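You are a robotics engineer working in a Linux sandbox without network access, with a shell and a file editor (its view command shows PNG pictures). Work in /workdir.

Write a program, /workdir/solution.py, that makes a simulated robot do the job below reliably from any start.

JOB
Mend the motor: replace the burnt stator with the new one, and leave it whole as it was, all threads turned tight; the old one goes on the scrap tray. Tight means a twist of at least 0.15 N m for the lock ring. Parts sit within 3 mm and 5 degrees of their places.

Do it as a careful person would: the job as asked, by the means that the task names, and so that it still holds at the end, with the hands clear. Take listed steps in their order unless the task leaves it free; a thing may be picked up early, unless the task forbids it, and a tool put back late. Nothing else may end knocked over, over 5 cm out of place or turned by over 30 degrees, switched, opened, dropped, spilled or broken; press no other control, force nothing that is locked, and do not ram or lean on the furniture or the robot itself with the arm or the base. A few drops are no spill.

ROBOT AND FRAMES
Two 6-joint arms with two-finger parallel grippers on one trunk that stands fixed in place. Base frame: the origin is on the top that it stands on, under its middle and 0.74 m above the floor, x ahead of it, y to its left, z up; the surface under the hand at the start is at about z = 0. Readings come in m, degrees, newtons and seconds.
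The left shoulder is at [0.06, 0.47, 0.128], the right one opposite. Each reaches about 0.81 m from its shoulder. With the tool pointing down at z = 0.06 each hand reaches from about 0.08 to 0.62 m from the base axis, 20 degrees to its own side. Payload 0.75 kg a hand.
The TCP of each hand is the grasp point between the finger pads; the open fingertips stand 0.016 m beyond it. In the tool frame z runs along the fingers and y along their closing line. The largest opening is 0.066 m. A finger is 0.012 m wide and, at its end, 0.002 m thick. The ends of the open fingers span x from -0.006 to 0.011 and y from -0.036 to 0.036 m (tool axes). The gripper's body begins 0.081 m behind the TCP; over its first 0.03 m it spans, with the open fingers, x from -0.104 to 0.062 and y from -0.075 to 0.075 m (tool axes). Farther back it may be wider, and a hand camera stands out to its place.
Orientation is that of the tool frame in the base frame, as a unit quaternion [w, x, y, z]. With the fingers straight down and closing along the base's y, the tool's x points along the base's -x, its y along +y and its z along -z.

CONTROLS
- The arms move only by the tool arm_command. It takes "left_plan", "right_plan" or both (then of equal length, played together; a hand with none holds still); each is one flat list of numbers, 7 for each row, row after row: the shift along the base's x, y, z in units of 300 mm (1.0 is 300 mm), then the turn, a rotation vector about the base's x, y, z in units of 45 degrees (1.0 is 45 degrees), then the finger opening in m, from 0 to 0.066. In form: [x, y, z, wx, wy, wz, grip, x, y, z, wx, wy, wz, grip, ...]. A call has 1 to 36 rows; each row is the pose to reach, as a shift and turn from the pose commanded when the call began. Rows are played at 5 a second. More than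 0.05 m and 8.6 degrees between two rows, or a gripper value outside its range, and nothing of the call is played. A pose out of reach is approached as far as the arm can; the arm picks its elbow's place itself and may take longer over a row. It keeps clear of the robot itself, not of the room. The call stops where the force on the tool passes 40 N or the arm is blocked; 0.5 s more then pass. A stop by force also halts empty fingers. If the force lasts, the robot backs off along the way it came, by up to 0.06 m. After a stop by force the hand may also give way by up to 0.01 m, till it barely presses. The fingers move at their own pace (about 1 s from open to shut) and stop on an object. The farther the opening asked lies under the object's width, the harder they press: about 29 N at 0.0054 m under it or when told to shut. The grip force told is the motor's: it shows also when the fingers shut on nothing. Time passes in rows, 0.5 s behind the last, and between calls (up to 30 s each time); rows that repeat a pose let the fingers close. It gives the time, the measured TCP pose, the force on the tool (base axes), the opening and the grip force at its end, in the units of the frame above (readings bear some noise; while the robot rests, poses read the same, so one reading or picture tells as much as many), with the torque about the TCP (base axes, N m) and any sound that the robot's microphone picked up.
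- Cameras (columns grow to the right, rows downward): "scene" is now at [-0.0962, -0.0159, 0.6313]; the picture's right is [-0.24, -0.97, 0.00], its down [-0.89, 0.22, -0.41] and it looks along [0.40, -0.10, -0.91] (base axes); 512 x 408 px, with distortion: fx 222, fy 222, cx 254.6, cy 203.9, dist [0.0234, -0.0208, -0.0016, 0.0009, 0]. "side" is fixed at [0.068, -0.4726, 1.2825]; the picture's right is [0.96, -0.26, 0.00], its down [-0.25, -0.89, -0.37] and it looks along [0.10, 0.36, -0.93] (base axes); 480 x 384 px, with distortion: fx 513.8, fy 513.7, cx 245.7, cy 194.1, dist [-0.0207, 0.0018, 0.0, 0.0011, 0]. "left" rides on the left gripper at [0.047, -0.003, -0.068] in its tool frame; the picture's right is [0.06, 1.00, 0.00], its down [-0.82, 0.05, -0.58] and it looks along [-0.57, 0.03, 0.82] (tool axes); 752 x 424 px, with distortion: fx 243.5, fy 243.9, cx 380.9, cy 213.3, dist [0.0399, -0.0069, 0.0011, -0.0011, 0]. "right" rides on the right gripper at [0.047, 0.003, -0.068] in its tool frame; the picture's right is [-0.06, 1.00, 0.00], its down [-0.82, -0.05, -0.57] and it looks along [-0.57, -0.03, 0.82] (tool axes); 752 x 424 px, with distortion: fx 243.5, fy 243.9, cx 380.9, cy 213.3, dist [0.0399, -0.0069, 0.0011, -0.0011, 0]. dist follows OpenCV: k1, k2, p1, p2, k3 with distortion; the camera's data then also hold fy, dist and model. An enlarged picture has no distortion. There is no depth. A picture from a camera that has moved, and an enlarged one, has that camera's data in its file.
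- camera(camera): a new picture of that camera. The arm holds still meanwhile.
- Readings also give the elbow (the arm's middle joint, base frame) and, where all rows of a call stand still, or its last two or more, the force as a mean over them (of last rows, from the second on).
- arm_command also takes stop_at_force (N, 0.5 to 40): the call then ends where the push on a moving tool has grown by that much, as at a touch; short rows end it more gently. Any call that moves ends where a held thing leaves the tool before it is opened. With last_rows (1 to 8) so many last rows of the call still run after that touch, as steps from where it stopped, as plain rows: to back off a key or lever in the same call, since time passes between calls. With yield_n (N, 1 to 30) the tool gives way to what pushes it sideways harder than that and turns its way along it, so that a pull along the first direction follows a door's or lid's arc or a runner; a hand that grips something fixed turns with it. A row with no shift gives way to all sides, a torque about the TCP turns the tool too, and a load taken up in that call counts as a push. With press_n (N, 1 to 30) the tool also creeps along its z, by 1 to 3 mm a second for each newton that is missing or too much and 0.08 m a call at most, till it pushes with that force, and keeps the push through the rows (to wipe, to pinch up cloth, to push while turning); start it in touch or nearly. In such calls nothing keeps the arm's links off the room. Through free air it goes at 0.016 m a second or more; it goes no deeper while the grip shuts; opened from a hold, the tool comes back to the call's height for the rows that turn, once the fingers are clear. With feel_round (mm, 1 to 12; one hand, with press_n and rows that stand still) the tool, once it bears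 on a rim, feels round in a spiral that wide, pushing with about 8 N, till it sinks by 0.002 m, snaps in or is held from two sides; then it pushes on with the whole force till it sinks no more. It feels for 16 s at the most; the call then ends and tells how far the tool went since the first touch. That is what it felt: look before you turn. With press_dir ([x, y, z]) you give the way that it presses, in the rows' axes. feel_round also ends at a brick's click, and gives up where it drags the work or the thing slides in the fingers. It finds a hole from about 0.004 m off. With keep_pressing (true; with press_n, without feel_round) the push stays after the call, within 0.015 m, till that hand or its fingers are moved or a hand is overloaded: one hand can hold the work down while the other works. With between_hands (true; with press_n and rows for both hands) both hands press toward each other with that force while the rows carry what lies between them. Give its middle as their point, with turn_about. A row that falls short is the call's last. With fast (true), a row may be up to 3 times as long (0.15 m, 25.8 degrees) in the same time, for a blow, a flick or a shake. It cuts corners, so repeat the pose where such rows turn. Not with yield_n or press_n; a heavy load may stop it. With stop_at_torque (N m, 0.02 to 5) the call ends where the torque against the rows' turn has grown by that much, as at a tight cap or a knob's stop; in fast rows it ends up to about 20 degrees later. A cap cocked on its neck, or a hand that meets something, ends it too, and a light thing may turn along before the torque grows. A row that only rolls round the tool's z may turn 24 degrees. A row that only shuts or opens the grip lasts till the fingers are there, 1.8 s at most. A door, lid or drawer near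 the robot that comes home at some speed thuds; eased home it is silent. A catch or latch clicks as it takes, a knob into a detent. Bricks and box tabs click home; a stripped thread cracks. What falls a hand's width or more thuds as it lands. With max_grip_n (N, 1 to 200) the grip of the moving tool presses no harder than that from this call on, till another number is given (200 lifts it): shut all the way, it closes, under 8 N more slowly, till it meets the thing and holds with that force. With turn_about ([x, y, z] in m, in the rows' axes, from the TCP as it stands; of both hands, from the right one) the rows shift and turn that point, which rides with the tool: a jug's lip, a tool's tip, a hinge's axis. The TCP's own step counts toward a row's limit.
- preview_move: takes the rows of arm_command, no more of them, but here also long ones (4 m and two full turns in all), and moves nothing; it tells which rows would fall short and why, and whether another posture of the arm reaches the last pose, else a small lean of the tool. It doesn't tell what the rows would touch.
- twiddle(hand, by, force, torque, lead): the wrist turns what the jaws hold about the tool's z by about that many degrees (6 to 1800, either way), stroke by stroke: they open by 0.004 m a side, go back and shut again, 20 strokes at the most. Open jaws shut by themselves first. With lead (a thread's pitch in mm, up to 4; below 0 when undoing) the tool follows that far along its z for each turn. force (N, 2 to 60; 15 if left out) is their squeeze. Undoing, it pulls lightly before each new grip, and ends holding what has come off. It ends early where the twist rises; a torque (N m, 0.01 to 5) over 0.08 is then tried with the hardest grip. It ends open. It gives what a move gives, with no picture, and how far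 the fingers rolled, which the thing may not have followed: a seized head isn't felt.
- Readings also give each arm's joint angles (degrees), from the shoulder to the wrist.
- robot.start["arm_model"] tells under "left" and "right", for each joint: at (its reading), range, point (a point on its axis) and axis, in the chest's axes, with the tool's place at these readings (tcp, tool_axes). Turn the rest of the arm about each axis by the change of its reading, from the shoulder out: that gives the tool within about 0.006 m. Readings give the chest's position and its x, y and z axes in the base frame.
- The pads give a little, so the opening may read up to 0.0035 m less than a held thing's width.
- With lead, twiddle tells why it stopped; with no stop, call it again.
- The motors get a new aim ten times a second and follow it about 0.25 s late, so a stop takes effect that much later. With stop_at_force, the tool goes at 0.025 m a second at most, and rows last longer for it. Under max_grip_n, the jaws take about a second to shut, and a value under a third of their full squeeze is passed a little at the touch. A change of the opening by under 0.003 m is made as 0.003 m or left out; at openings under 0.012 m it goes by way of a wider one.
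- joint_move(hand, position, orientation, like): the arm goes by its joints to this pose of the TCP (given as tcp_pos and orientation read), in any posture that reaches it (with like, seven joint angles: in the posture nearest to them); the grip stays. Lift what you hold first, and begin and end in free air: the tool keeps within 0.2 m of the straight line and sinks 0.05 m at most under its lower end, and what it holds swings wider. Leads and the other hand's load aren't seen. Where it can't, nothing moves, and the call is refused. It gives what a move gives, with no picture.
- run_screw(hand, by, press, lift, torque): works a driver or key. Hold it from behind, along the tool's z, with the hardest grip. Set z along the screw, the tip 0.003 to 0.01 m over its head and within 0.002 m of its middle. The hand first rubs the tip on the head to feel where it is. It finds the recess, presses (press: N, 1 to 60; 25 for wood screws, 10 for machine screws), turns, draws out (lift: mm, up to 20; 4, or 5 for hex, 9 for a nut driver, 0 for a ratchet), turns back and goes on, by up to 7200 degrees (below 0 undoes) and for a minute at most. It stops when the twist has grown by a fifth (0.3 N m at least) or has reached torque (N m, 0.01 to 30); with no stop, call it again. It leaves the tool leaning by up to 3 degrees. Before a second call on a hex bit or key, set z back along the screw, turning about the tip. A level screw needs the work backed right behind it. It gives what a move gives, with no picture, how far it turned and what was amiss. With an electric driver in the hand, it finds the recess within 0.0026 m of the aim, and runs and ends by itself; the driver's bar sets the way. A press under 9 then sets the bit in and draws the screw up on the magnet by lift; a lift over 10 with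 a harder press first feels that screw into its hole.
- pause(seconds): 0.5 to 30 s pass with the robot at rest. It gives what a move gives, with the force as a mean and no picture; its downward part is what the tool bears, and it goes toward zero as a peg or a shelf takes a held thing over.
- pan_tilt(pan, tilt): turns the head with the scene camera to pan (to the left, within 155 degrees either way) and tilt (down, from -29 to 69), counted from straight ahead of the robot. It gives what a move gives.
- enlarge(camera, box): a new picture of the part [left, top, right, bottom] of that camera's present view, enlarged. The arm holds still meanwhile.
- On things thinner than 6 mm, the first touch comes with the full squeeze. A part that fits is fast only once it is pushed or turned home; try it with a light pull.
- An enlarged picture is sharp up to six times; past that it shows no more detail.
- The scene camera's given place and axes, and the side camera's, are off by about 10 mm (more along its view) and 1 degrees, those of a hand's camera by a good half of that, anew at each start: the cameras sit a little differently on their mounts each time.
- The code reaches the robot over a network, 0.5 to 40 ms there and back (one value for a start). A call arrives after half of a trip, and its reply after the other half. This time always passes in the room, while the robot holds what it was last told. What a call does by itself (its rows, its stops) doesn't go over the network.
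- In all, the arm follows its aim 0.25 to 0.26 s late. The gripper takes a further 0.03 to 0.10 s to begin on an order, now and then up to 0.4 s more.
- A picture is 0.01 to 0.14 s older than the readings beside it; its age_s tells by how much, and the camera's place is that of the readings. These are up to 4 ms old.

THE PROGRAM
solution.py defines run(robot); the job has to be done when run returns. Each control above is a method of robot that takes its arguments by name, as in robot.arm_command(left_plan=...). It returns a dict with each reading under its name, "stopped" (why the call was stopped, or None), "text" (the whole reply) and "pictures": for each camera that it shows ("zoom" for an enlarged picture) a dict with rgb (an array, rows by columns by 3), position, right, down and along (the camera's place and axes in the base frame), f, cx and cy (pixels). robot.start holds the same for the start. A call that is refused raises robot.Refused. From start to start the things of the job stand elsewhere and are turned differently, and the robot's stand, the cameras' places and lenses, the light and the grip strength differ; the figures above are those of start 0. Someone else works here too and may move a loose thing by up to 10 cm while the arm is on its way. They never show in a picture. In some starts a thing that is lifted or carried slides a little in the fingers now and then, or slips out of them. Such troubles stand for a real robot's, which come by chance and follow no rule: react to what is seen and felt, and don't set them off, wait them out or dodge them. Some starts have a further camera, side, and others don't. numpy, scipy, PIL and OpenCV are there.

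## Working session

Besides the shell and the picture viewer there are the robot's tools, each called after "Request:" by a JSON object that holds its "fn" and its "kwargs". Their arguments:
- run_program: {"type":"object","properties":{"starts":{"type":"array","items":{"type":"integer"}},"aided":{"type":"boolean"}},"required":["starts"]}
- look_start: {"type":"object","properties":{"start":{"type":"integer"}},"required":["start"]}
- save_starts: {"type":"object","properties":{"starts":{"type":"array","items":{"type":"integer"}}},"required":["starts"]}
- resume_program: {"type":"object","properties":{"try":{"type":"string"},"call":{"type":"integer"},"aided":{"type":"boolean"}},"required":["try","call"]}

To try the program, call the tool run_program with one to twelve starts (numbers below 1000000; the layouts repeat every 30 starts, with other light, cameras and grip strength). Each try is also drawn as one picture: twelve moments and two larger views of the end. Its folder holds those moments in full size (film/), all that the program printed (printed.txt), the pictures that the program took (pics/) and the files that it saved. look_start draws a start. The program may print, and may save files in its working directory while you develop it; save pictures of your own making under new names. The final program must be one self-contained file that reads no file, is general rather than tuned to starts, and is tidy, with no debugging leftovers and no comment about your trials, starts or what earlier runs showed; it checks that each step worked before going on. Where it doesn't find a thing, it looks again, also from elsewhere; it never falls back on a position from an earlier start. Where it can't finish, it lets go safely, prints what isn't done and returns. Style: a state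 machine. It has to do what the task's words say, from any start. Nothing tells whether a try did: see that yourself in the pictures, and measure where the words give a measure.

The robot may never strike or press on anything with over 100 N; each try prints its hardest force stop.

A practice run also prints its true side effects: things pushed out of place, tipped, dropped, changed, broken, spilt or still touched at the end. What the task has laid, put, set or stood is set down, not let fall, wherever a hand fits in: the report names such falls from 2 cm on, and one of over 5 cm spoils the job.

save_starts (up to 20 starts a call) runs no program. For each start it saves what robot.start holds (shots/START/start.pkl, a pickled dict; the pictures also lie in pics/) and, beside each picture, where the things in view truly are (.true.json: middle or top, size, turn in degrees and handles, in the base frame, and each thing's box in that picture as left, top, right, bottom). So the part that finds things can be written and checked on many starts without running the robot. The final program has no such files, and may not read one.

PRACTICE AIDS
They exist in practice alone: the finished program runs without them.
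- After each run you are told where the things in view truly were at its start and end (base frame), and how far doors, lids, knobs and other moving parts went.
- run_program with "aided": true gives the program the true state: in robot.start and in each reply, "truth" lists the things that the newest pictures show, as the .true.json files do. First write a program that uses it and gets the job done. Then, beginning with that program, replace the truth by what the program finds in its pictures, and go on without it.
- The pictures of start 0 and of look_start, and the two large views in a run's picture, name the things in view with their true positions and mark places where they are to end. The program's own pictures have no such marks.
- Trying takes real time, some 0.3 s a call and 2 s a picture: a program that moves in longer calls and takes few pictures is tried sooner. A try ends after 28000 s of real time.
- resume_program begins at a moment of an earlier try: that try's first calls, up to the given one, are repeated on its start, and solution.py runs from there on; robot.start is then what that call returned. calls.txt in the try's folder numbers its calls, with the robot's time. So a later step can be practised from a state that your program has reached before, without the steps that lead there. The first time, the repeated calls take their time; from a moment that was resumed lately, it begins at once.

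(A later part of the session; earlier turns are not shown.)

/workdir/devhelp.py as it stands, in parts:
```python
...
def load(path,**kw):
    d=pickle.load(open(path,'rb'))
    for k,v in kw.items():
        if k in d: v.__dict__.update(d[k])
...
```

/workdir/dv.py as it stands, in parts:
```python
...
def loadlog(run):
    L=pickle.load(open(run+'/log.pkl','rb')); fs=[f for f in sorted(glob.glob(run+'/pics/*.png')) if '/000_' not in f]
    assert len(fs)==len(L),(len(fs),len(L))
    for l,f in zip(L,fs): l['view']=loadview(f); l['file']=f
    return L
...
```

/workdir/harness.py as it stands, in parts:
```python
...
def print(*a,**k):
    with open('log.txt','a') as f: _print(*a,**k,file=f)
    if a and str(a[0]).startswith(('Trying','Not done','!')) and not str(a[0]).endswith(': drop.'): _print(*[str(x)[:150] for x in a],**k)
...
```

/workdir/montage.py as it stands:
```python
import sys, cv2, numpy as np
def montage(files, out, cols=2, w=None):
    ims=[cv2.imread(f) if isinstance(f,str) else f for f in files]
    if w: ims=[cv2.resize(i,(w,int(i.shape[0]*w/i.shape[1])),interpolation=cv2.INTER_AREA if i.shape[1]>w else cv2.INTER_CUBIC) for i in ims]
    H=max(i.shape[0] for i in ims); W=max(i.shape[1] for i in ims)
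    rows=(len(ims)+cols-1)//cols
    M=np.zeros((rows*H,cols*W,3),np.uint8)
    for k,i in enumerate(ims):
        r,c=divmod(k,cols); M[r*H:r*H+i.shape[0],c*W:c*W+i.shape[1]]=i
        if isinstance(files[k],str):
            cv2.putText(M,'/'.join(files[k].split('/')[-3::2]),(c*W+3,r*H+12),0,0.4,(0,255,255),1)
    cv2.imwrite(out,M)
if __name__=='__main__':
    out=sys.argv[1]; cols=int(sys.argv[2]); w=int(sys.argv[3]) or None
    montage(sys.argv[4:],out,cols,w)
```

Request:
{"fn": "run_program", "kwargs": {"starts": [9000,9001,9002,9003,9004,9005,9006,9007,9008,9009,9010,9011]}}

```text
start 9000: the program ran to its end; ended at 751 s after 616 calls; force stops 0; side effects: none; picture: runs/078_start9000/film.png
truly, at the start (base frame, m): thrust stand middle [0.205, 0.009, 0.043], turned -43.0 degrees; new stator middle [0.314, 0.251, 0.012], turned -85.0 degrees; propeller rotor middle [0.205, 0.009, 0.087], turned -43.0 degrees; wire guard middle [0.205, 0.009, 0.085], turned -43.0 degrees; scrap tray top [0.316, -0.287, 0.004], turned -76.0 degrees; spares tray middle [0.314, 0.251, 0.007], turned -85.0 degrees; motor leaflet middle [0.544, 0.072, 0.133], turned -84.0 degrees; scrap tray middle [0.316, -0.287, 0.014], turned -76.0 degrees
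truly, at the end (base frame, m): thrust stand middle [0.205, 0.009, 0.043], turned -43.0 degrees; new stator middle [0.205, 0.008, 0.069], turned -43.0 degrees; lock ring middle [0.205, 0.009, 0.08], turned -85.0 degrees; propeller rotor middle [0.205, 0.009, 0.087], turned -45.0 degrees; wire guard middle [0.205, 0.009, 0.085], turned -43.0 degrees; burnt stator middle [0.318, -0.288, 0.012], turned -129.0 degrees; scrap tray top [0.316, -0.287, 0.004], turned -76.0 degrees; scrap tray middle [0.316, -0.287, 0.014], turned -76.0 degrees; spares tray middle [0.314, 0.251, 0.007], turned -85.0 degrees

start 9001: the program ran to its end; ended at 1197 s after 884 calls; force stops 0; side effects: none; picture: runs/078_start9001/film.png
truly, at the start (base frame, m): thrust stand middle [0.255, -0.013, 0.043], turned -128.0 degrees; new stator middle [0.309, 0.231, 0.012], turned -76.0 degrees; lock ring middle [0.255, -0.013, 0.08], turned -128.0 degrees; propeller rotor middle [0.255, -0.013, 0.087], turned -128.0 degrees; wire guard middle [0.255, -0.013, 0.085], turned -128.0 degrees; burnt stator middle [0.255, -0.013, 0.069], turned -128.0 degrees; scrap tray top [0.297, -0.264, 0.004], turned -81.0 degrees; scrap tray middle [0.297, -0.264, 0.014], turned -81.0 degrees; spares tray middle [0.309, 0.231, 0.007], turned -76.0 degrees; motor leaflet middle [0.544, 0.068, 0.133], turned -86.0 degrees
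truly, at the end (base frame, m): thrust stand middle [0.255, -0.013, 0.043], turned -128.0 degrees; new stator middle [0.255, -0.013, 0.069], turned -97.0 degrees; lock ring middle [0.255, -0.013, 0.08], turned -126.0 degrees; propeller rotor middle [0.255, -0.013, 0.087], turned -129.0 degrees; wire guard middle [0.255, -0.013, 0.085], turned -128.0 degrees; burnt stator middle [0.298, -0.264, 0.012], turned -150.0 degrees; scrap tray top [0.297, -0.264, 0.004], turned -81.0 degrees; scrap tray middle [0.297, -0.264, 0.014], turned -81.0 degrees; motor leaflet middle [0.603, 0.286, 0.133], turned -90.0 degrees; spares tray middle [0.309, 0.231, 0.007], turned -76.0 degrees
Trying to put the lock ring on: the lock ring isn't seen where it was expected.
Trying to put the lock ring on: the lock ring isn't seen where it was expected.
Trying to put the lock ring on: the lock ring isn't seen where it was expected.
Trying to put the lock ring on: the lock ring isn't seen where it was expected.

start 9002: the program ran to its end; ended at 855 s after 666 calls; force stops 0; side effects: none; picture: runs/078_start9002/film.png
truly, at the start (base frame, m): thrust stand middle [0.26, 0.059, 0.043], turned -76.0 degrees; new stator middle [0.365, 0.297, 0.012], turned -54.0 degrees; lock ring middle [0.26, 0.059, 0.08], turned -76.0 degrees; propeller rotor middle [0.26, 0.059, 0.087], turned -76.0 degrees; wire guard middle [0.26, 0.059, 0.085], turned -76.0 degrees; burnt stator middle [0.26, 0.059, 0.069], turned -76.0 degrees; scrap tray top [0.313, -0.227, 0.004], turned -74.0 degrees; spares tray middle [0.365, 0.297, 0.007], turned -54.0 degrees; scrap tray middle [0.313, -0.227, 0.014], turned -74.0 degrees; motor leaflet middle [0.566, -0.033, 0.133],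 turned -96.0 degrees
truly, at the end (base frame, m): thrust stand middle [0.26, 0.06, 0.043], turned -76.0 degrees; new stator middle [0.26, 0.061, 0.069], turned -47.0 degrees; lock ring middle [0.26, 0.06, 0.08], turned -120.0 degrees; propeller rotor middle [0.26, 0.06, 0.087], turned -76.0 degrees; wire guard middle [0.26, 0.06, 0.085], turned -76.0 degrees; burnt stator middle [0.313, -0.228, 0.012], turned -44.0 degrees; scrap tray top [0.313, -0.227, 0.004], turned -74.0 degrees; spares tray middle [0.365, 0.297, 0.007], turned -54.0 degrees; scrap tray middle [0.313, -0.227, 0.014], turned -74.0 degrees
Trying to put the burnt stator on the scrap tray: the right arm was stopped: stopped in row 3 (right hand): the held thing left the tool; the commanded pose is now the measured one.

start 9003: the program ran to its end; ended at 804 s after 648 calls; force stops 0; side effects: none; picture: runs/078_start9003/film.png
truly, at the start (base frame, m): thrust stand middle [0.198, 0.006, 0.043], turned -94.0 degrees; new stator middle [0.184, 0.227, 0.012], turned -78.0 degrees; propeller rotor middle [0.198, 0.006, 0.087], turned -94.0 degrees; wire guard middle [0.198, 0.006, 0.085], turned -94.0 degrees; scrap tray top [0.219, -0.198, 0.004], turned -89.0 degrees; motor leaflet middle [0.458, 0.126, 0.133], turned -89.0 degrees; scrap tray middle [0.219, -0.198, 0.014], turned -89.0 degrees; spares tray middle [0.184, 0.227, 0.007], turned -78.0 degrees
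truly, at the end (base frame, m): thrust stand middle [0.197, 0.007, 0.043], turned -94.0 degrees; new stator middle [0.197, 0.007, 0.069], turned -64.0 degrees; lock ring middle [0.197, 0.007, 0.08], turned -117.0 degrees; propeller rotor middle [0.197, 0.007, 0.087], turned -94.0 degrees; wire guard middle [0.197, 0.007, 0.085], turned -94.0 degrees; burnt stator middle [0.219, -0.198, 0.012], turned -149.0 degrees; scrap tray top [0.219, -0.198, 0.004], turned -89.0 degrees; motor leaflet middle [0.458, 0.126, 0.133], turned -89.0 degrees; scrap tray middle [0.219, -0.198, 0.014], turned -89.0 degrees; spares tray middle [0.183, 0.227, 0.007], turned -78.0 degrees

start 9004: the program ran to its end; ended at 762 s after 599 calls; force stops 0; side effects: none; picture: runs/078_start9004/film.png
truly, at the start (base frame, m): thrust stand middle [0.197, -0.001, 0.043], turned -83.0 degrees; new stator middle [0.301, 0.214, 0.012], turned -96.0 degrees; lock ring middle [0.197, -0.001, 0.08], turned -83.0 degrees; propeller rotor middle [0.197, -0.001, 0.087], turned -83.0 degrees; wire guard middle [0.197, -0.001, 0.085], turned -83.0 degrees; burnt stator middle [0.197, -0.001, 0.069], turned -83.0 degrees; scrap tray top [0.275, -0.26, 0.004], turned -110.0 degrees; motor leaflet middle [0.528, 0.026, 0.133], turned -79.0 degrees; spares tray middle [0.301, 0.214, 0.007], turned -96.0 degrees; scrap tray middle [0.275, -0.26, 0.014], turned -110.0 degrees
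truly, at the end (base frame, m): thrust stand middle [0.197, -0.001, 0.043], turned -83.0 degrees; new stator middle [0.197, -0.001, 0.069], turned -82.0 degrees; lock ring middle [0.197, -0.001, 0.08], turned -117.0 degrees; propeller rotor middle [0.197, -0.001, 0.087], turned -83.0 degrees; wire guard middle [0.197, -0.001, 0.085], turned -83.0 degrees; burnt stator middle [0.277, -0.259, 0.012], turned -74.0 degrees; scrap tray top [0.275, -0.26, 0.004], turned -110.0 degrees; scrap tray middle [0.275, -0.26, 0.014], turned -110.0 degrees; spares tray middle [0.301, 0.214, 0.007], turned -96.0 degrees

start 9005: the program ran to its end; ended at 828 s after 638 calls; force stops 0; side effects: none; picture: runs/078_start9005/film.png
truly, at the start (base frame, m): thrust stand middle [0.194, -0.05, 0.043], turned -103.0 degrees; new stator middle [0.226, 0.239, 0.012], turned -58.0 degrees; propeller rotor middle [0.194, -0.05, 0.087], turned -103.0 degrees; wire guard middle [0.194, -0.05, 0.085], turned -103.0 degrees; scrap tray top [0.217, -0.336, 0.004], turned -71.0 degrees; motor leaflet middle [0.465, -0.042, 0.133], turned -82.0 degrees; scrap tray middle [0.217, -0.336, 0.014], turned -71.0 degrees; spares tray middle [0.226, 0.239, 0.007], turned -58.0 degrees
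truly, at the end (base frame, m): thrust stand middle [0.194, -0.05, 0.043], turned -103.0 degrees; new stator middle [0.194, -0.05, 0.069], turned -63.0 degrees; lock ring middle [0.194, -0.05, 0.08], turned 139.0 degrees; propeller rotor middle [0.194, -0.05, 0.087], turned -104.0 degrees; wire guard middle [0.194, -0.05, 0.085], turned -104.0 degrees; burnt stator middle [0.22, -0.334, 0.012], turned 77.0 degrees; scrap tray top [0.217, -0.336, 0.004], turned -71.0 degrees; scrap tray middle [0.217, -0.336, 0.014], turned -71.0 degrees; spares tray middle [0.226, 0.239, 0.007], turned -58.0 degrees
Trying to put the burnt stator on the scrap tray: the right arm was stopped: stopped in row 7 (right hand): the held thing left the tool; the commanded pose is now the measured one.
Trying to put the burnt stator on the scrap tray: the burnt stator isn't seen where it was expected.

start 9006: the program ran to its end; ended at 759 s after 603 calls; force stops 0; side effects: none; picture: runs/078_start9006/film.png
truly, at the start (base frame, m): thrust stand middle [0.204, -0.094, 0.043], turned -100.0 degrees; new stator middle [0.347, 0.223, 0.012], turned -73.0 degrees; propeller rotor middle [0.204, -0.094, 0.087], turned -100.0 degrees; wire guard middle [0.204, -0.094, 0.085], turned -100.0 degrees; scrap tray top [0.262, -0.298, 0.004], turned -84.0 degrees; motor leaflet middle [0.476, -0.152, 0.133], turned -92.0 degrees; spares tray middle [0.347, 0.223, 0.007], turned -73.0 degrees; scrap tray middle [0.262, -0.298, 0.014], turned -84.0 degrees
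truly, at the end (base frame, m): thrust stand middle [0.204, -0.094, 0.043], turned -100.0 degrees; new stator middle [0.204, -0.094, 0.069], turned -130.0 degrees; lock ring middle [0.204, -0.094, 0.08], turned -122.0 degrees; propeller rotor middle [0.204, -0.094, 0.087], turned -96.0 degrees; wire guard middle [0.204, -0.094, 0.085], turned -100.0 degrees; burnt stator middle [0.263, -0.299, 0.012], turned -76.0 degrees; scrap tray top [0.262, -0.298, 0.004], turned -84.0 degrees; scrap tray middle [0.262, -0.298, 0.014], turned -84.0 degrees; spares tray middle [0.347, 0.223, 0.007], turned -73.0 degrees; motor leaflet middle [0.476, -0.152, 0.133], turned -92.0 degrees

start 9007: the program ran to its end; ended at 724 s after 596 calls; force stops 0; side effects: none; picture: runs/078_start9007/film.png
truly, at the start (base frame, m): thrust stand middle [0.192, 0.038, 0.043], turned -82.0 degrees; new stator middle [0.284, 0.249, 0.012], turned -75.0 degrees; propeller rotor middle [0.192, 0.038, 0.087], turned -82.0 degrees; wire guard middle [0.192, 0.038, 0.085], turned -82.0 degrees; scrap tray top [0.317, -0.202, 0.004], turned -107.0 degrees; spares tray middle [0.284, 0.249, 0.007], turned -75.0 degrees; scrap tray middle [0.317, -0.202, 0.014], turned -107.0 degrees; motor leaflet middle [0.53, 0.089, 0.133], turned -87.0 degrees
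truly, at the end (base frame, m): thrust stand middle [0.192, 0.038, 0.043], turned -82.0 degrees; new stator middle [0.192, 0.038, 0.069], turned -83.0 degrees; lock ring middle [0.192, 0.038, 0.08], turned -100.0 degrees; propeller rotor middle [0.192, 0.038, 0.087], turned -80.0 degrees; wire guard middle [0.192, 0.038, 0.085], turned -82.0 degrees; burnt stator middle [0.317, -0.202, 0.012], turned 180.0 degrees; scrap tray top [0.317, -0.202, 0.004], turned -107.0 degrees; spares tray middle [0.284, 0.249, 0.007], turned -75.0 degrees; scrap tray middle [0.317, -0.202, 0.014], turned -107.0 degrees

start 9008: the program ran to its end; ended at 761 s after 613 calls; force stops 0; side effects: none; picture: runs/078_start9008/film.png
truly, at the start (base frame, m): thrust stand middle [0.243, -0.026, 0.043], turned -114.0 degrees; new stator middle [0.295, 0.237, 0.012], turned -72.0 degrees; lock ring middle [0.243, -0.026, 0.08], turned -114.0 degrees; propeller rotor middle [0.243, -0.026, 0.087], turned -114.0 degrees; wire guard middle [0.243, -0.026, 0.085], turned -114.0 degrees; burnt stator middle [0.243, -0.026, 0.069], turned -114.0 degrees; scrap tray top [0.367, -0.334, 0.004], turned -83.0 degrees; scrap tray middle [0.367, -0.334, 0.014], turned -83.0 degrees; spares tray middle [0.295, 0.237, 0.007], turned -72.0 degrees; motor leaflet middle [0.539, 0.035, 0.133], turned -83.0 degrees
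truly, at the end (base frame, m): thrust stand middle [0.243, -0.026, 0.043], turned -114.0 degrees; new stator middle [0.243, -0.026, 0.069], turned -115.0 degrees; lock ring middle [0.243, -0.026, 0.08], turned -157.0 degrees; propeller rotor middle [0.243, -0.026, 0.087], turned -115.0 degrees; wire guard middle [0.243, -0.026, 0.085], turned -114.0 degrees; burnt stator middle [0.369, -0.333, 0.012], turned -135.0 degrees; scrap tray top [0.367, -0.334, 0.004], turned -83.0 degrees; scrap tray middle [0.367, -0.334, 0.014], turned -83.0 degrees; spares tray middle [0.295, 0.237, 0.007], turned -72.0 degrees

start 9009: the program ran to its end; ended at 770 s after 632 calls; force stops 0; side effects: none; picture: runs/078_start9009/film.png
truly, at the start (base frame, m): thrust stand middle [0.221, -0.063, 0.043], turned -103.0 degrees; new stator middle [0.255, 0.213, 0.012], turned -96.0 degrees; lock ring middle [0.221, -0.063, 0.08], turned -103.0 degrees; propeller rotor middle [0.221, -0.063, 0.087], turned -103.0 degrees; wire guard middle [0.221, -0.063, 0.085], turned -103.0 degrees; burnt stator middle [0.221, -0.063, 0.069], turned -103.0 degrees; scrap tray top [0.25, -0.29, 0.004], turned -124.0 degrees; motor leaflet middle [0.484, -0.07, 0.133], turned -87.0 degrees; scrap tray middle [0.25, -0.29, 0.014], turned -124.0 degrees; spares tray middle [0.255, 0.213, 0.007], turned -96.0 degrees
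truly, at the end (base frame, m): thrust stand middle [0.221, -0.063, 0.043], turned -103.0 degrees; new stator middle [0.221, -0.062, 0.069], turned -103.0 degrees; lock ring middle [0.221, -0.063, 0.08], turned -126.0 degrees; propeller rotor middle [0.221, -0.063, 0.087], turned -104.0 degrees; wire guard middle [0.221, -0.063, 0.085], turned -103.0 degrees; burnt stator middle [0.251, -0.289, 0.012], turned -105.0 degrees; scrap tray top [0.25, -0.29, 0.004], turned -124.0 degrees; scrap tray middle [0.25, -0.29, 0.014], turned -124.0 degrees; spares tray middle [0.255, 0.213, 0.007], turned -96.0 degrees; motor leaflet middle [0.484, -0.07, 0.133], turned -87.0 degrees

start 9010: the program ran to its end; ended at 741 s after 611 calls; force stops 0; side effects: none; picture: runs/078_start9010/film.png
truly, at the start (base frame, m): thrust stand middle [0.26, 0.037, 0.043], turned -93.0 degrees; new stator middle [0.275, 0.28, 0.012], turned -125.0 degrees; lock ring middle [0.26, 0.037, 0.08], turned -93.0 degrees; propeller rotor middle [0.26, 0.037, 0.087], turned -93.0 degrees; wire guard middle [0.26, 0.037, 0.085], turned -93.0 degrees; burnt stator middle [0.26, 0.037, 0.069], turned -93.0 degrees; scrap tray top [0.287, -0.206, 0.004], turned -98.0 degrees; motor leaflet middle [0.516, -0.086, 0.133], turned -93.0 degrees; spares tray middle [0.275, 0.28, 0.007], turned -125.0 degrees; scrap tray middle [0.287, -0.206, 0.014], turned -98.0 degrees
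truly, at the end (base frame, m): thrust stand middle [0.259, 0.039, 0.043], turned -92.0 degrees; new stator middle [0.259, 0.039, 0.069], turned -156.0 degrees; lock ring middle [0.259, 0.039, 0.08], turned -105.0 degrees; propeller rotor middle [0.259, 0.039, 0.087], turned -92.0 degrees; wire guard middle [0.259, 0.039, 0.085], turned -92.0 degrees; burnt stator middle [0.289, -0.207, 0.012], turned -90.0 degrees; scrap tray top [0.287, -0.206, 0.004], turned -98.0 degrees; spares tray middle [0.275, 0.28, 0.007], turned -125.0 degrees; scrap tray middle [0.287, -0.206, 0.014], turned -98.0 degrees; motor leaflet middle [0.516, -0.086, 0.133], turned -93.0 degrees

start 9011: the program ran to its end; ended at 784 s after 646 calls; force stops 0; side effects: none; picture: runs/078_start9011/film.png
truly, at the start (base frame, m): thrust stand middle [0.285, -0.005, 0.043], turned -140.0 degrees; new stator middle [0.352, 0.252, 0.012], turned -65.0 degrees; lock ring middle [0.285, -0.005, 0.08], turned -140.0 degrees; propeller rotor middle [0.285, -0.005, 0.087], turned -140.0 degrees; wire guard middle [0.285, -0.005, 0.085], turned -140.0 degrees; scrap tray top [0.278, -0.267, 0.004], turned -51.0 degrees; spares tray middle [0.352, 0.252, 0.007], turned -65.0 degrees; scrap tray middle [0.278, -0.267, 0.014], turned -51.0 degrees; motor leaflet middle [0.554, -0.074, 0.133], turned -89.0 degrees
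truly, at the end (base frame, m): thrust stand middle [0.285, -0.005, 0.043], turned -140.0 degrees; new stator middle [0.285, -0.006, 0.069], turned -19.0 degrees; lock ring middle [0.285, -0.005, 0.08], turned 156.0 degrees; propeller rotor middle [0.285, -0.005, 0.087], turned -143.0 degrees; wire guard middle [0.285, -0.005, 0.085], turned -140.0 degrees; burnt stator middle [0.282, -0.269, 0.012], turned 180.0 degrees; scrap tray top [0.278, -0.267, 0.004], turned -51.0 degrees; scrap tray middle [0.278, -0.267, 0.014], turned -51.0 degrees; spares tray middle [0.352, 0.252, 0.007], turned -65.0 degrees
```

View /workdir/runs/078_start9001/film.png

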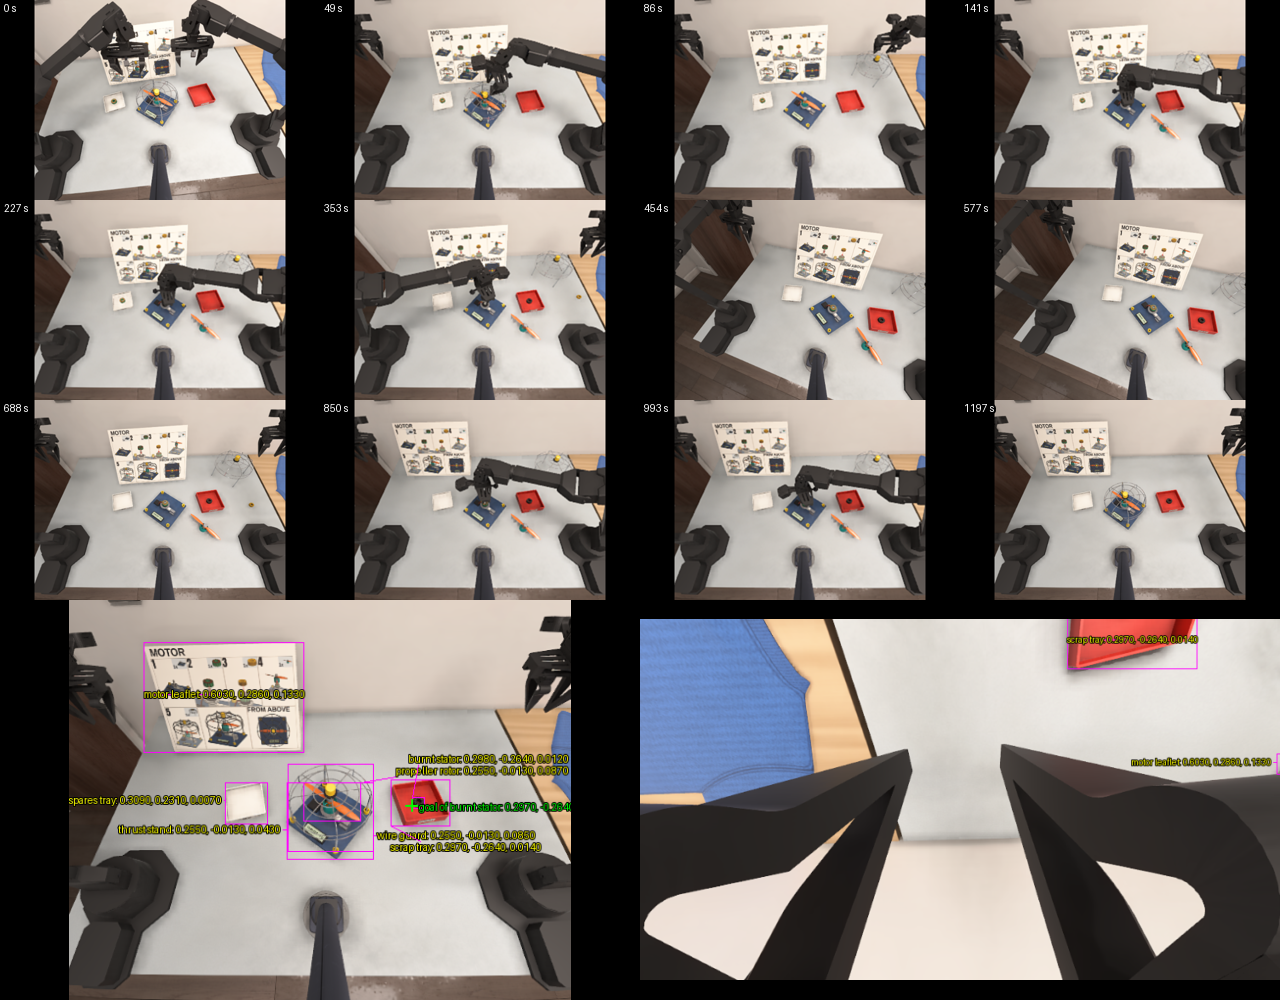

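```bash
cd /workdir && ls runs/078_start9001 runs/078_start9001/film; cat runs/078_start9001/printed.txt; ls runs/078_start9001/pics | wc -l; grep -n "camera\|enlarge\|pan_tilt\|pause" runs/078_start9001/calls.txt | awk '{printf "%s:%s ", $1, $4}' | cut -c1-5000
```

```text
runs/078_start9001:
calls.txt
film
film.png
pics
printed.txt
solution.py

runs/078_start9001/film:
00_0s.png
01_49s.png
02_86s.png
03_141s.png
04_227s.png
05_353s.png
06_454s.png
07_577s.png
08_688s.png
09_850s.png
10_993s.png
11_1197s.png
Trying to put the lock ring on: the lock ring isn't seen where it was expected.
Trying to put the lock ring on: the lock ring isn't seen where it was expected.
Trying to put the lock ring on: the lock ring isn't seen where it was expected.
Trying to put the lock ring on: the lock ring isn't seen where it was expected.
488
3:3:camera 4:4:enlarge 7:7:camera 8:8:enlarge 11:11:pan_tilt 12:12:camera 13:13:enlarge 14:14:enlarge 15:15:enlarge 16:16:enlarge 17:17:enlarge 18:18:enlarge 20:20:camera 24:24:camera 27:27:camera 28:28:enlarge 38:38:camera 39:39:enlarge 51:51:camera 52:52:enlarge 56:56:camera 59:59:camera 60:60:enlarge 69:69:camera 70:70:enlarge 83:83:camera 84:84:enlarge 88:88:camera 91:91:camera 92:92:enlarge 109:109:camera 110:110:enlarge 128:128:camera 129:129:enlarge 142:142:camera 143:143:enlarge 157:157:camera 158:158:enlarge 163:163:camera 164:164:enlarge 176:176:camera 177:177:enlarge 182:182:camera 185:185:camera 186:186:enlarge 198:198:camera 199:199:enlarge 202:202:camera 203:203:enlarge 214:214:camera 215:215:enlarge 219:219:camera 223:223:camera 224:224:enlarge 227:227:camera 228:228:enlarge 235:235:camera 236:236:enlarge 239:239:camera 240:240:enlarge 244:244:camera 245:245:enlarge 272:272:camera 273:273:enlarge 280:280:camera 281:281:enlarge 282:282:enlarge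 285:285:camera 286:286:enlarge 287:287:camera 288:288:enlarge 289:289:enlarge 290:290:pause 296:296:camera 297:297:enlarge 300:300:pan_tilt 301:301:camera 302:302:enlarge 303:303:enlarge 304:304:enlarge 305:305:enlarge 308:308:camera 309:309:enlarge 310:310:enlarge 311:311:enlarge 312:312:enlarge 315:315:pan_tilt 316:316:camera 317:317:enlarge 318:318:enlarge 319:319:enlarge 320:320:enlarge 323:323:camera 324:324:enlarge 325:325:enlarge 326:326:enlarge 327:327:enlarge 330:330:pan_tilt 331:331:camera 332:332:enlarge 333:333:enlarge 334:334:enlarge 335:335:enlarge 338:338:camera 339:339:enlarge 340:340:enlarge 341:341:enlarge 342:342:enlarge 347:347:camera 349:349:camera 350:350:enlarge 351:351:enlarge 352:352:enlarge 354:354:camera 355:355:enlarge 359:359:camera 360:360:enlarge 361:361:camera 362:362:pause 368:368:camera 369:369:enlarge 372:372:camera 373:373:enlarge 376:376:pan_tilt 377:377:camera 378:378:enlarge 379:379:enlarge 380:380:enlarge 381:381:enlarge 384:384:camera 385:385:enlarge 386:386:enlarge 387:387:enlarge 388:388:enlarge 391:391:pan_tilt 392:392:camera 393:393:enlarge 396:396:camera 397:397:enlarge 398:398:enlarge 399:399:enlarge 400:400:enlarge 403:403:pan_tilt 404:404:camera 405:405:enlarge 406:406:enlarge 409:409:camera 410:410:enlarge 411:411:enlarge 412:412:enlarge 413:413:enlarge 418:418:camera 419:419:enlarge 421:421:camera 422:422:enlarge 423:423:enlarge 425:425:camera 426:426:enlarge 428:428:camera 429:429:enlarge 431:431:camera 436:436:camera 438:438:camera 440:440:camera 445:445:camera 446:446:enlarge 449:449:pan_tilt 450:450:camera 451:451:enlarge 452:452:enlarge 455:455:camera 456:456:enlarge 457:457:enlarge 458:458:enlarge 459:459:enlarge 466:466:camera 467:467:enlarge 468:468:camera 469:469:pause 478:478:camera 479:479:enlarge 480:480:enlarge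 481:481:enlarge 482:482:enlarge 485:485:pan_tilt 486:486:camera 487:487:enlarge 488:488:enlarge 489:489:enlarge 490:490:enlarge 493:493:camera 494:494:enlarge 498:498:camera 499:499:enlarge 500:500:enlarge 501:501:pause 507:507:camera 508:508:enlarge 512:512:camera 513:513:enlarge 516:516:camera 517:517:enlarge 525:525:camera 526:526:enlarge 538:538:camera 539:539:enlarge 543:543:camera 544:544:enlarge 547:547:camera 548:548:enlarge 555:555:camera 556:556:enlarge 559:559:camera 560:560:enlarge 564:564:camera 565:565:enlarge 579:579:camera 580:580:enlarge 584:584:camera 592:592:camera 593:593:enlarge 633:633:camera 634:634:enlarge 674:674:camera 675:675:enlarge 714:714:camera 715:715:enlarge 752:752:camera 753:753:enlarge 757:757:camera 758:758:enlarge 761:761:camera 762:762:enlarge 772:772:camera 773:773:enlarge 776:776:camera 777:777:enlarge 780:780:camera 781:781:enlarge 824:824:camera 825:825:enlarge 830:830:camera 831:831:enlarge 834:834:camera 835:835:enlarge 844:844:camera 845:845:enlarge 848:848:camera 849:849:enlarge 851:851:camera 852:852:enlarge 881:881:camera 882:882:enlarge 
```

```bash
cd /workdir && cat > t_x.py <<'EOF'
from dv import *
import sys
run=sys.argv[1]; want=[int(a) for a in sys.argv[2:]]
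fs=[f for f in sorted(glob.glob(run+'/pics/*.png'),key=lambda f:int(f.split('/')[-1].split('_')[0])) if '/000_' not in f]
cs=[(int(l.split()[0]),l.split()[1]) for l in open(run+'/calls.txt') if l[0].isdigit() and l.split()[3] in ('camera','enlarge')]
assert len(fs)==len(cs)
ims=[]
for (c,t),f in zip(cs,fs):
    if c in want:
        im=cv2.resize(cv2.imread(f),(500,282)); cv2.putText(im,f'{c} t={t} {f.split("/")[-1]}',(5,15),0,.5,(0,0,255),1); ims.append(im)
        d=json.load(open(f[:-4]+'.json')); print(c,f,d['position'])
ims+=[0*ims[0]]*(-len(ims)%3)
cv2.imwrite('v/a.png',np.vstack([np.hstack(ims[i:i+3]) for i in range(0,len(ims),3)]))
EOF
cp t_x.py t_show.py; python3 t_show.py runs/078_start9001 163 176 177 280 281 282 285 286 287 288 289 296
```

```text
163 runs/078_start9001/pics/194_right.png [0.2998, -0.5198, 0.1136]
176 runs/078_start9001/pics/208_right.png [0.3006, -0.5206, 0.107]
177 runs/078_start9001/pics/209_zoom.png [0.3006, -0.5206, 0.1071]
280 runs/078_start9001/pics/319_right.png [0.2991, -0.5213, 0.1345]
281 runs/078_start9001/pics/320_zoom.png [0.2991, -0.5213, 0.1344]
282 runs/078_start9001/pics/321_zoom.png [0.2989, -0.5212, 0.1342]
285 runs/078_start9001/pics/324_right.png [0.3117, -0.5608, 0.1074]
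286 runs/078_start9001/pics/325_zoom.png [0.3117, -0.5607, 0.1073]
287 runs/078_start9001/pics/326_right.png [0.3116, -0.5607, 0.1073]
288 runs/078_start9001/pics/327_zoom.png [0.3116, -0.5607, 0.1072]
289 runs/078_start9001/pics/328_zoom.png [0.3113, -0.5607, 0.107]
296 runs/078_start9001/pics/336_right.png [0.2393, -0.5737, 0.2796]
```

View /workdir/v/a.png

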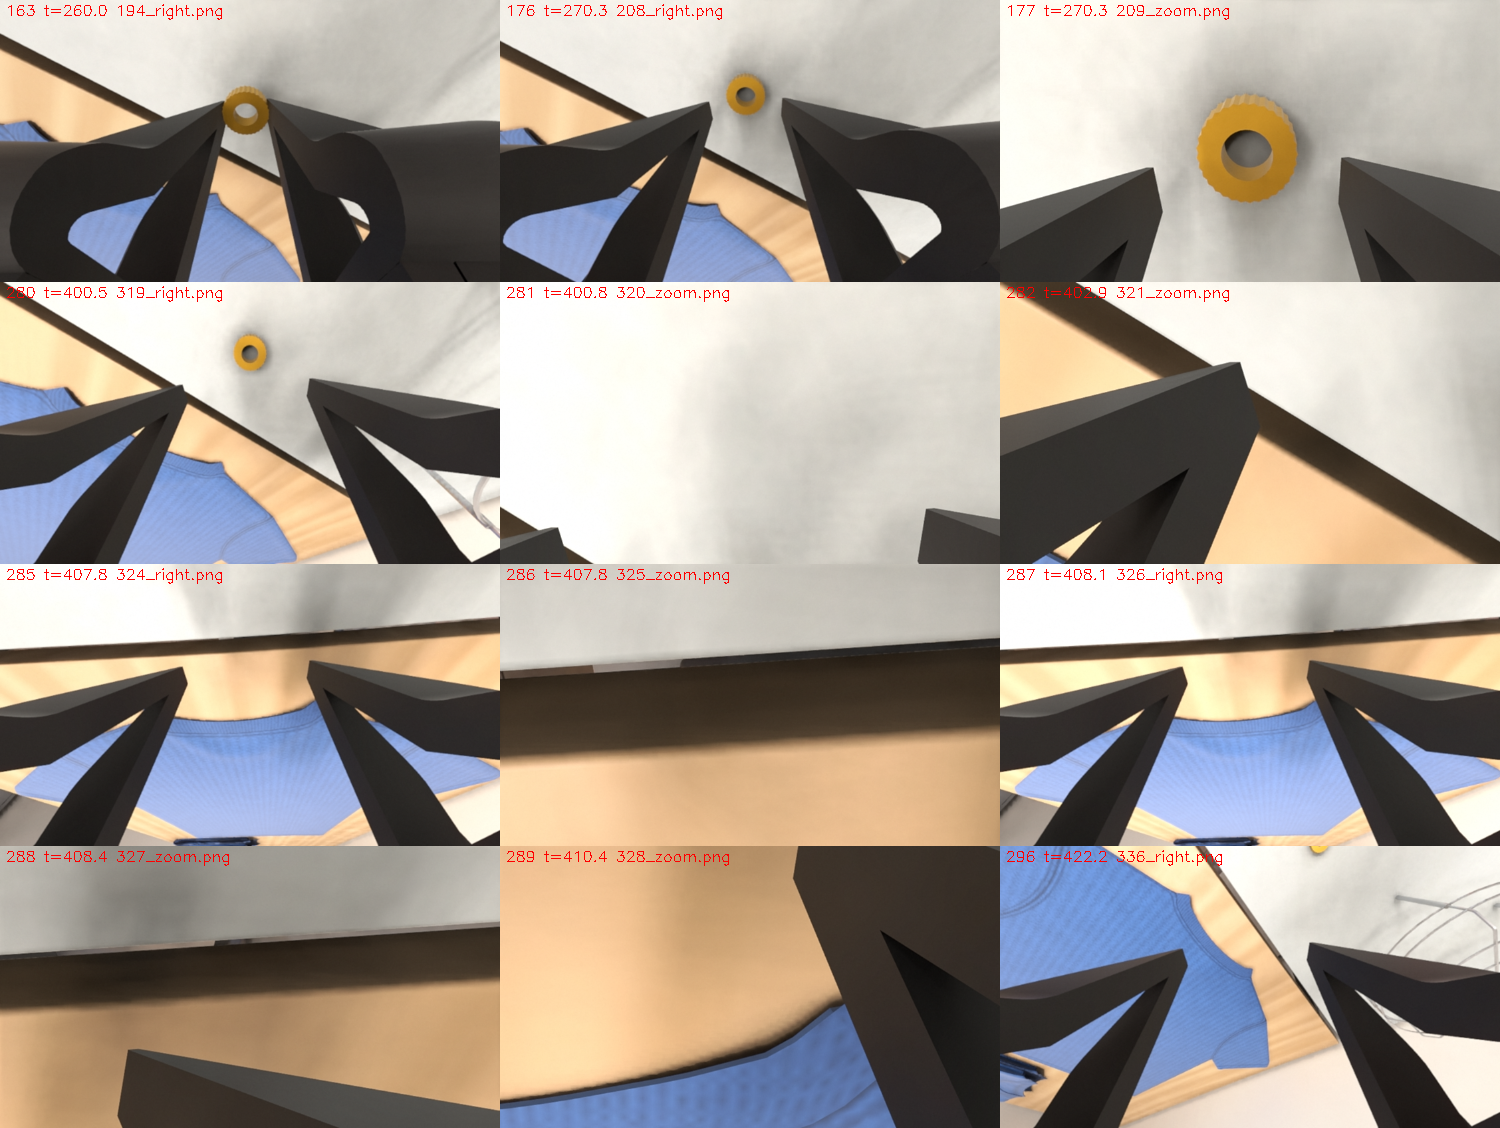

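```bash
cd /workdir && python3 t_show.py runs/078_start9001 297 301 302 303 304 305 308 316 323 331 338 349 354 355 359 360 361 368 >/dev/null; cp v/a.png v/b.png; python3 t_show.py runs/078_start9001 372 384 396 409 418 421 425 428 445 446 455 459 466 467 478 493 498 507 > /dev/null
```

```text
(no output)
```

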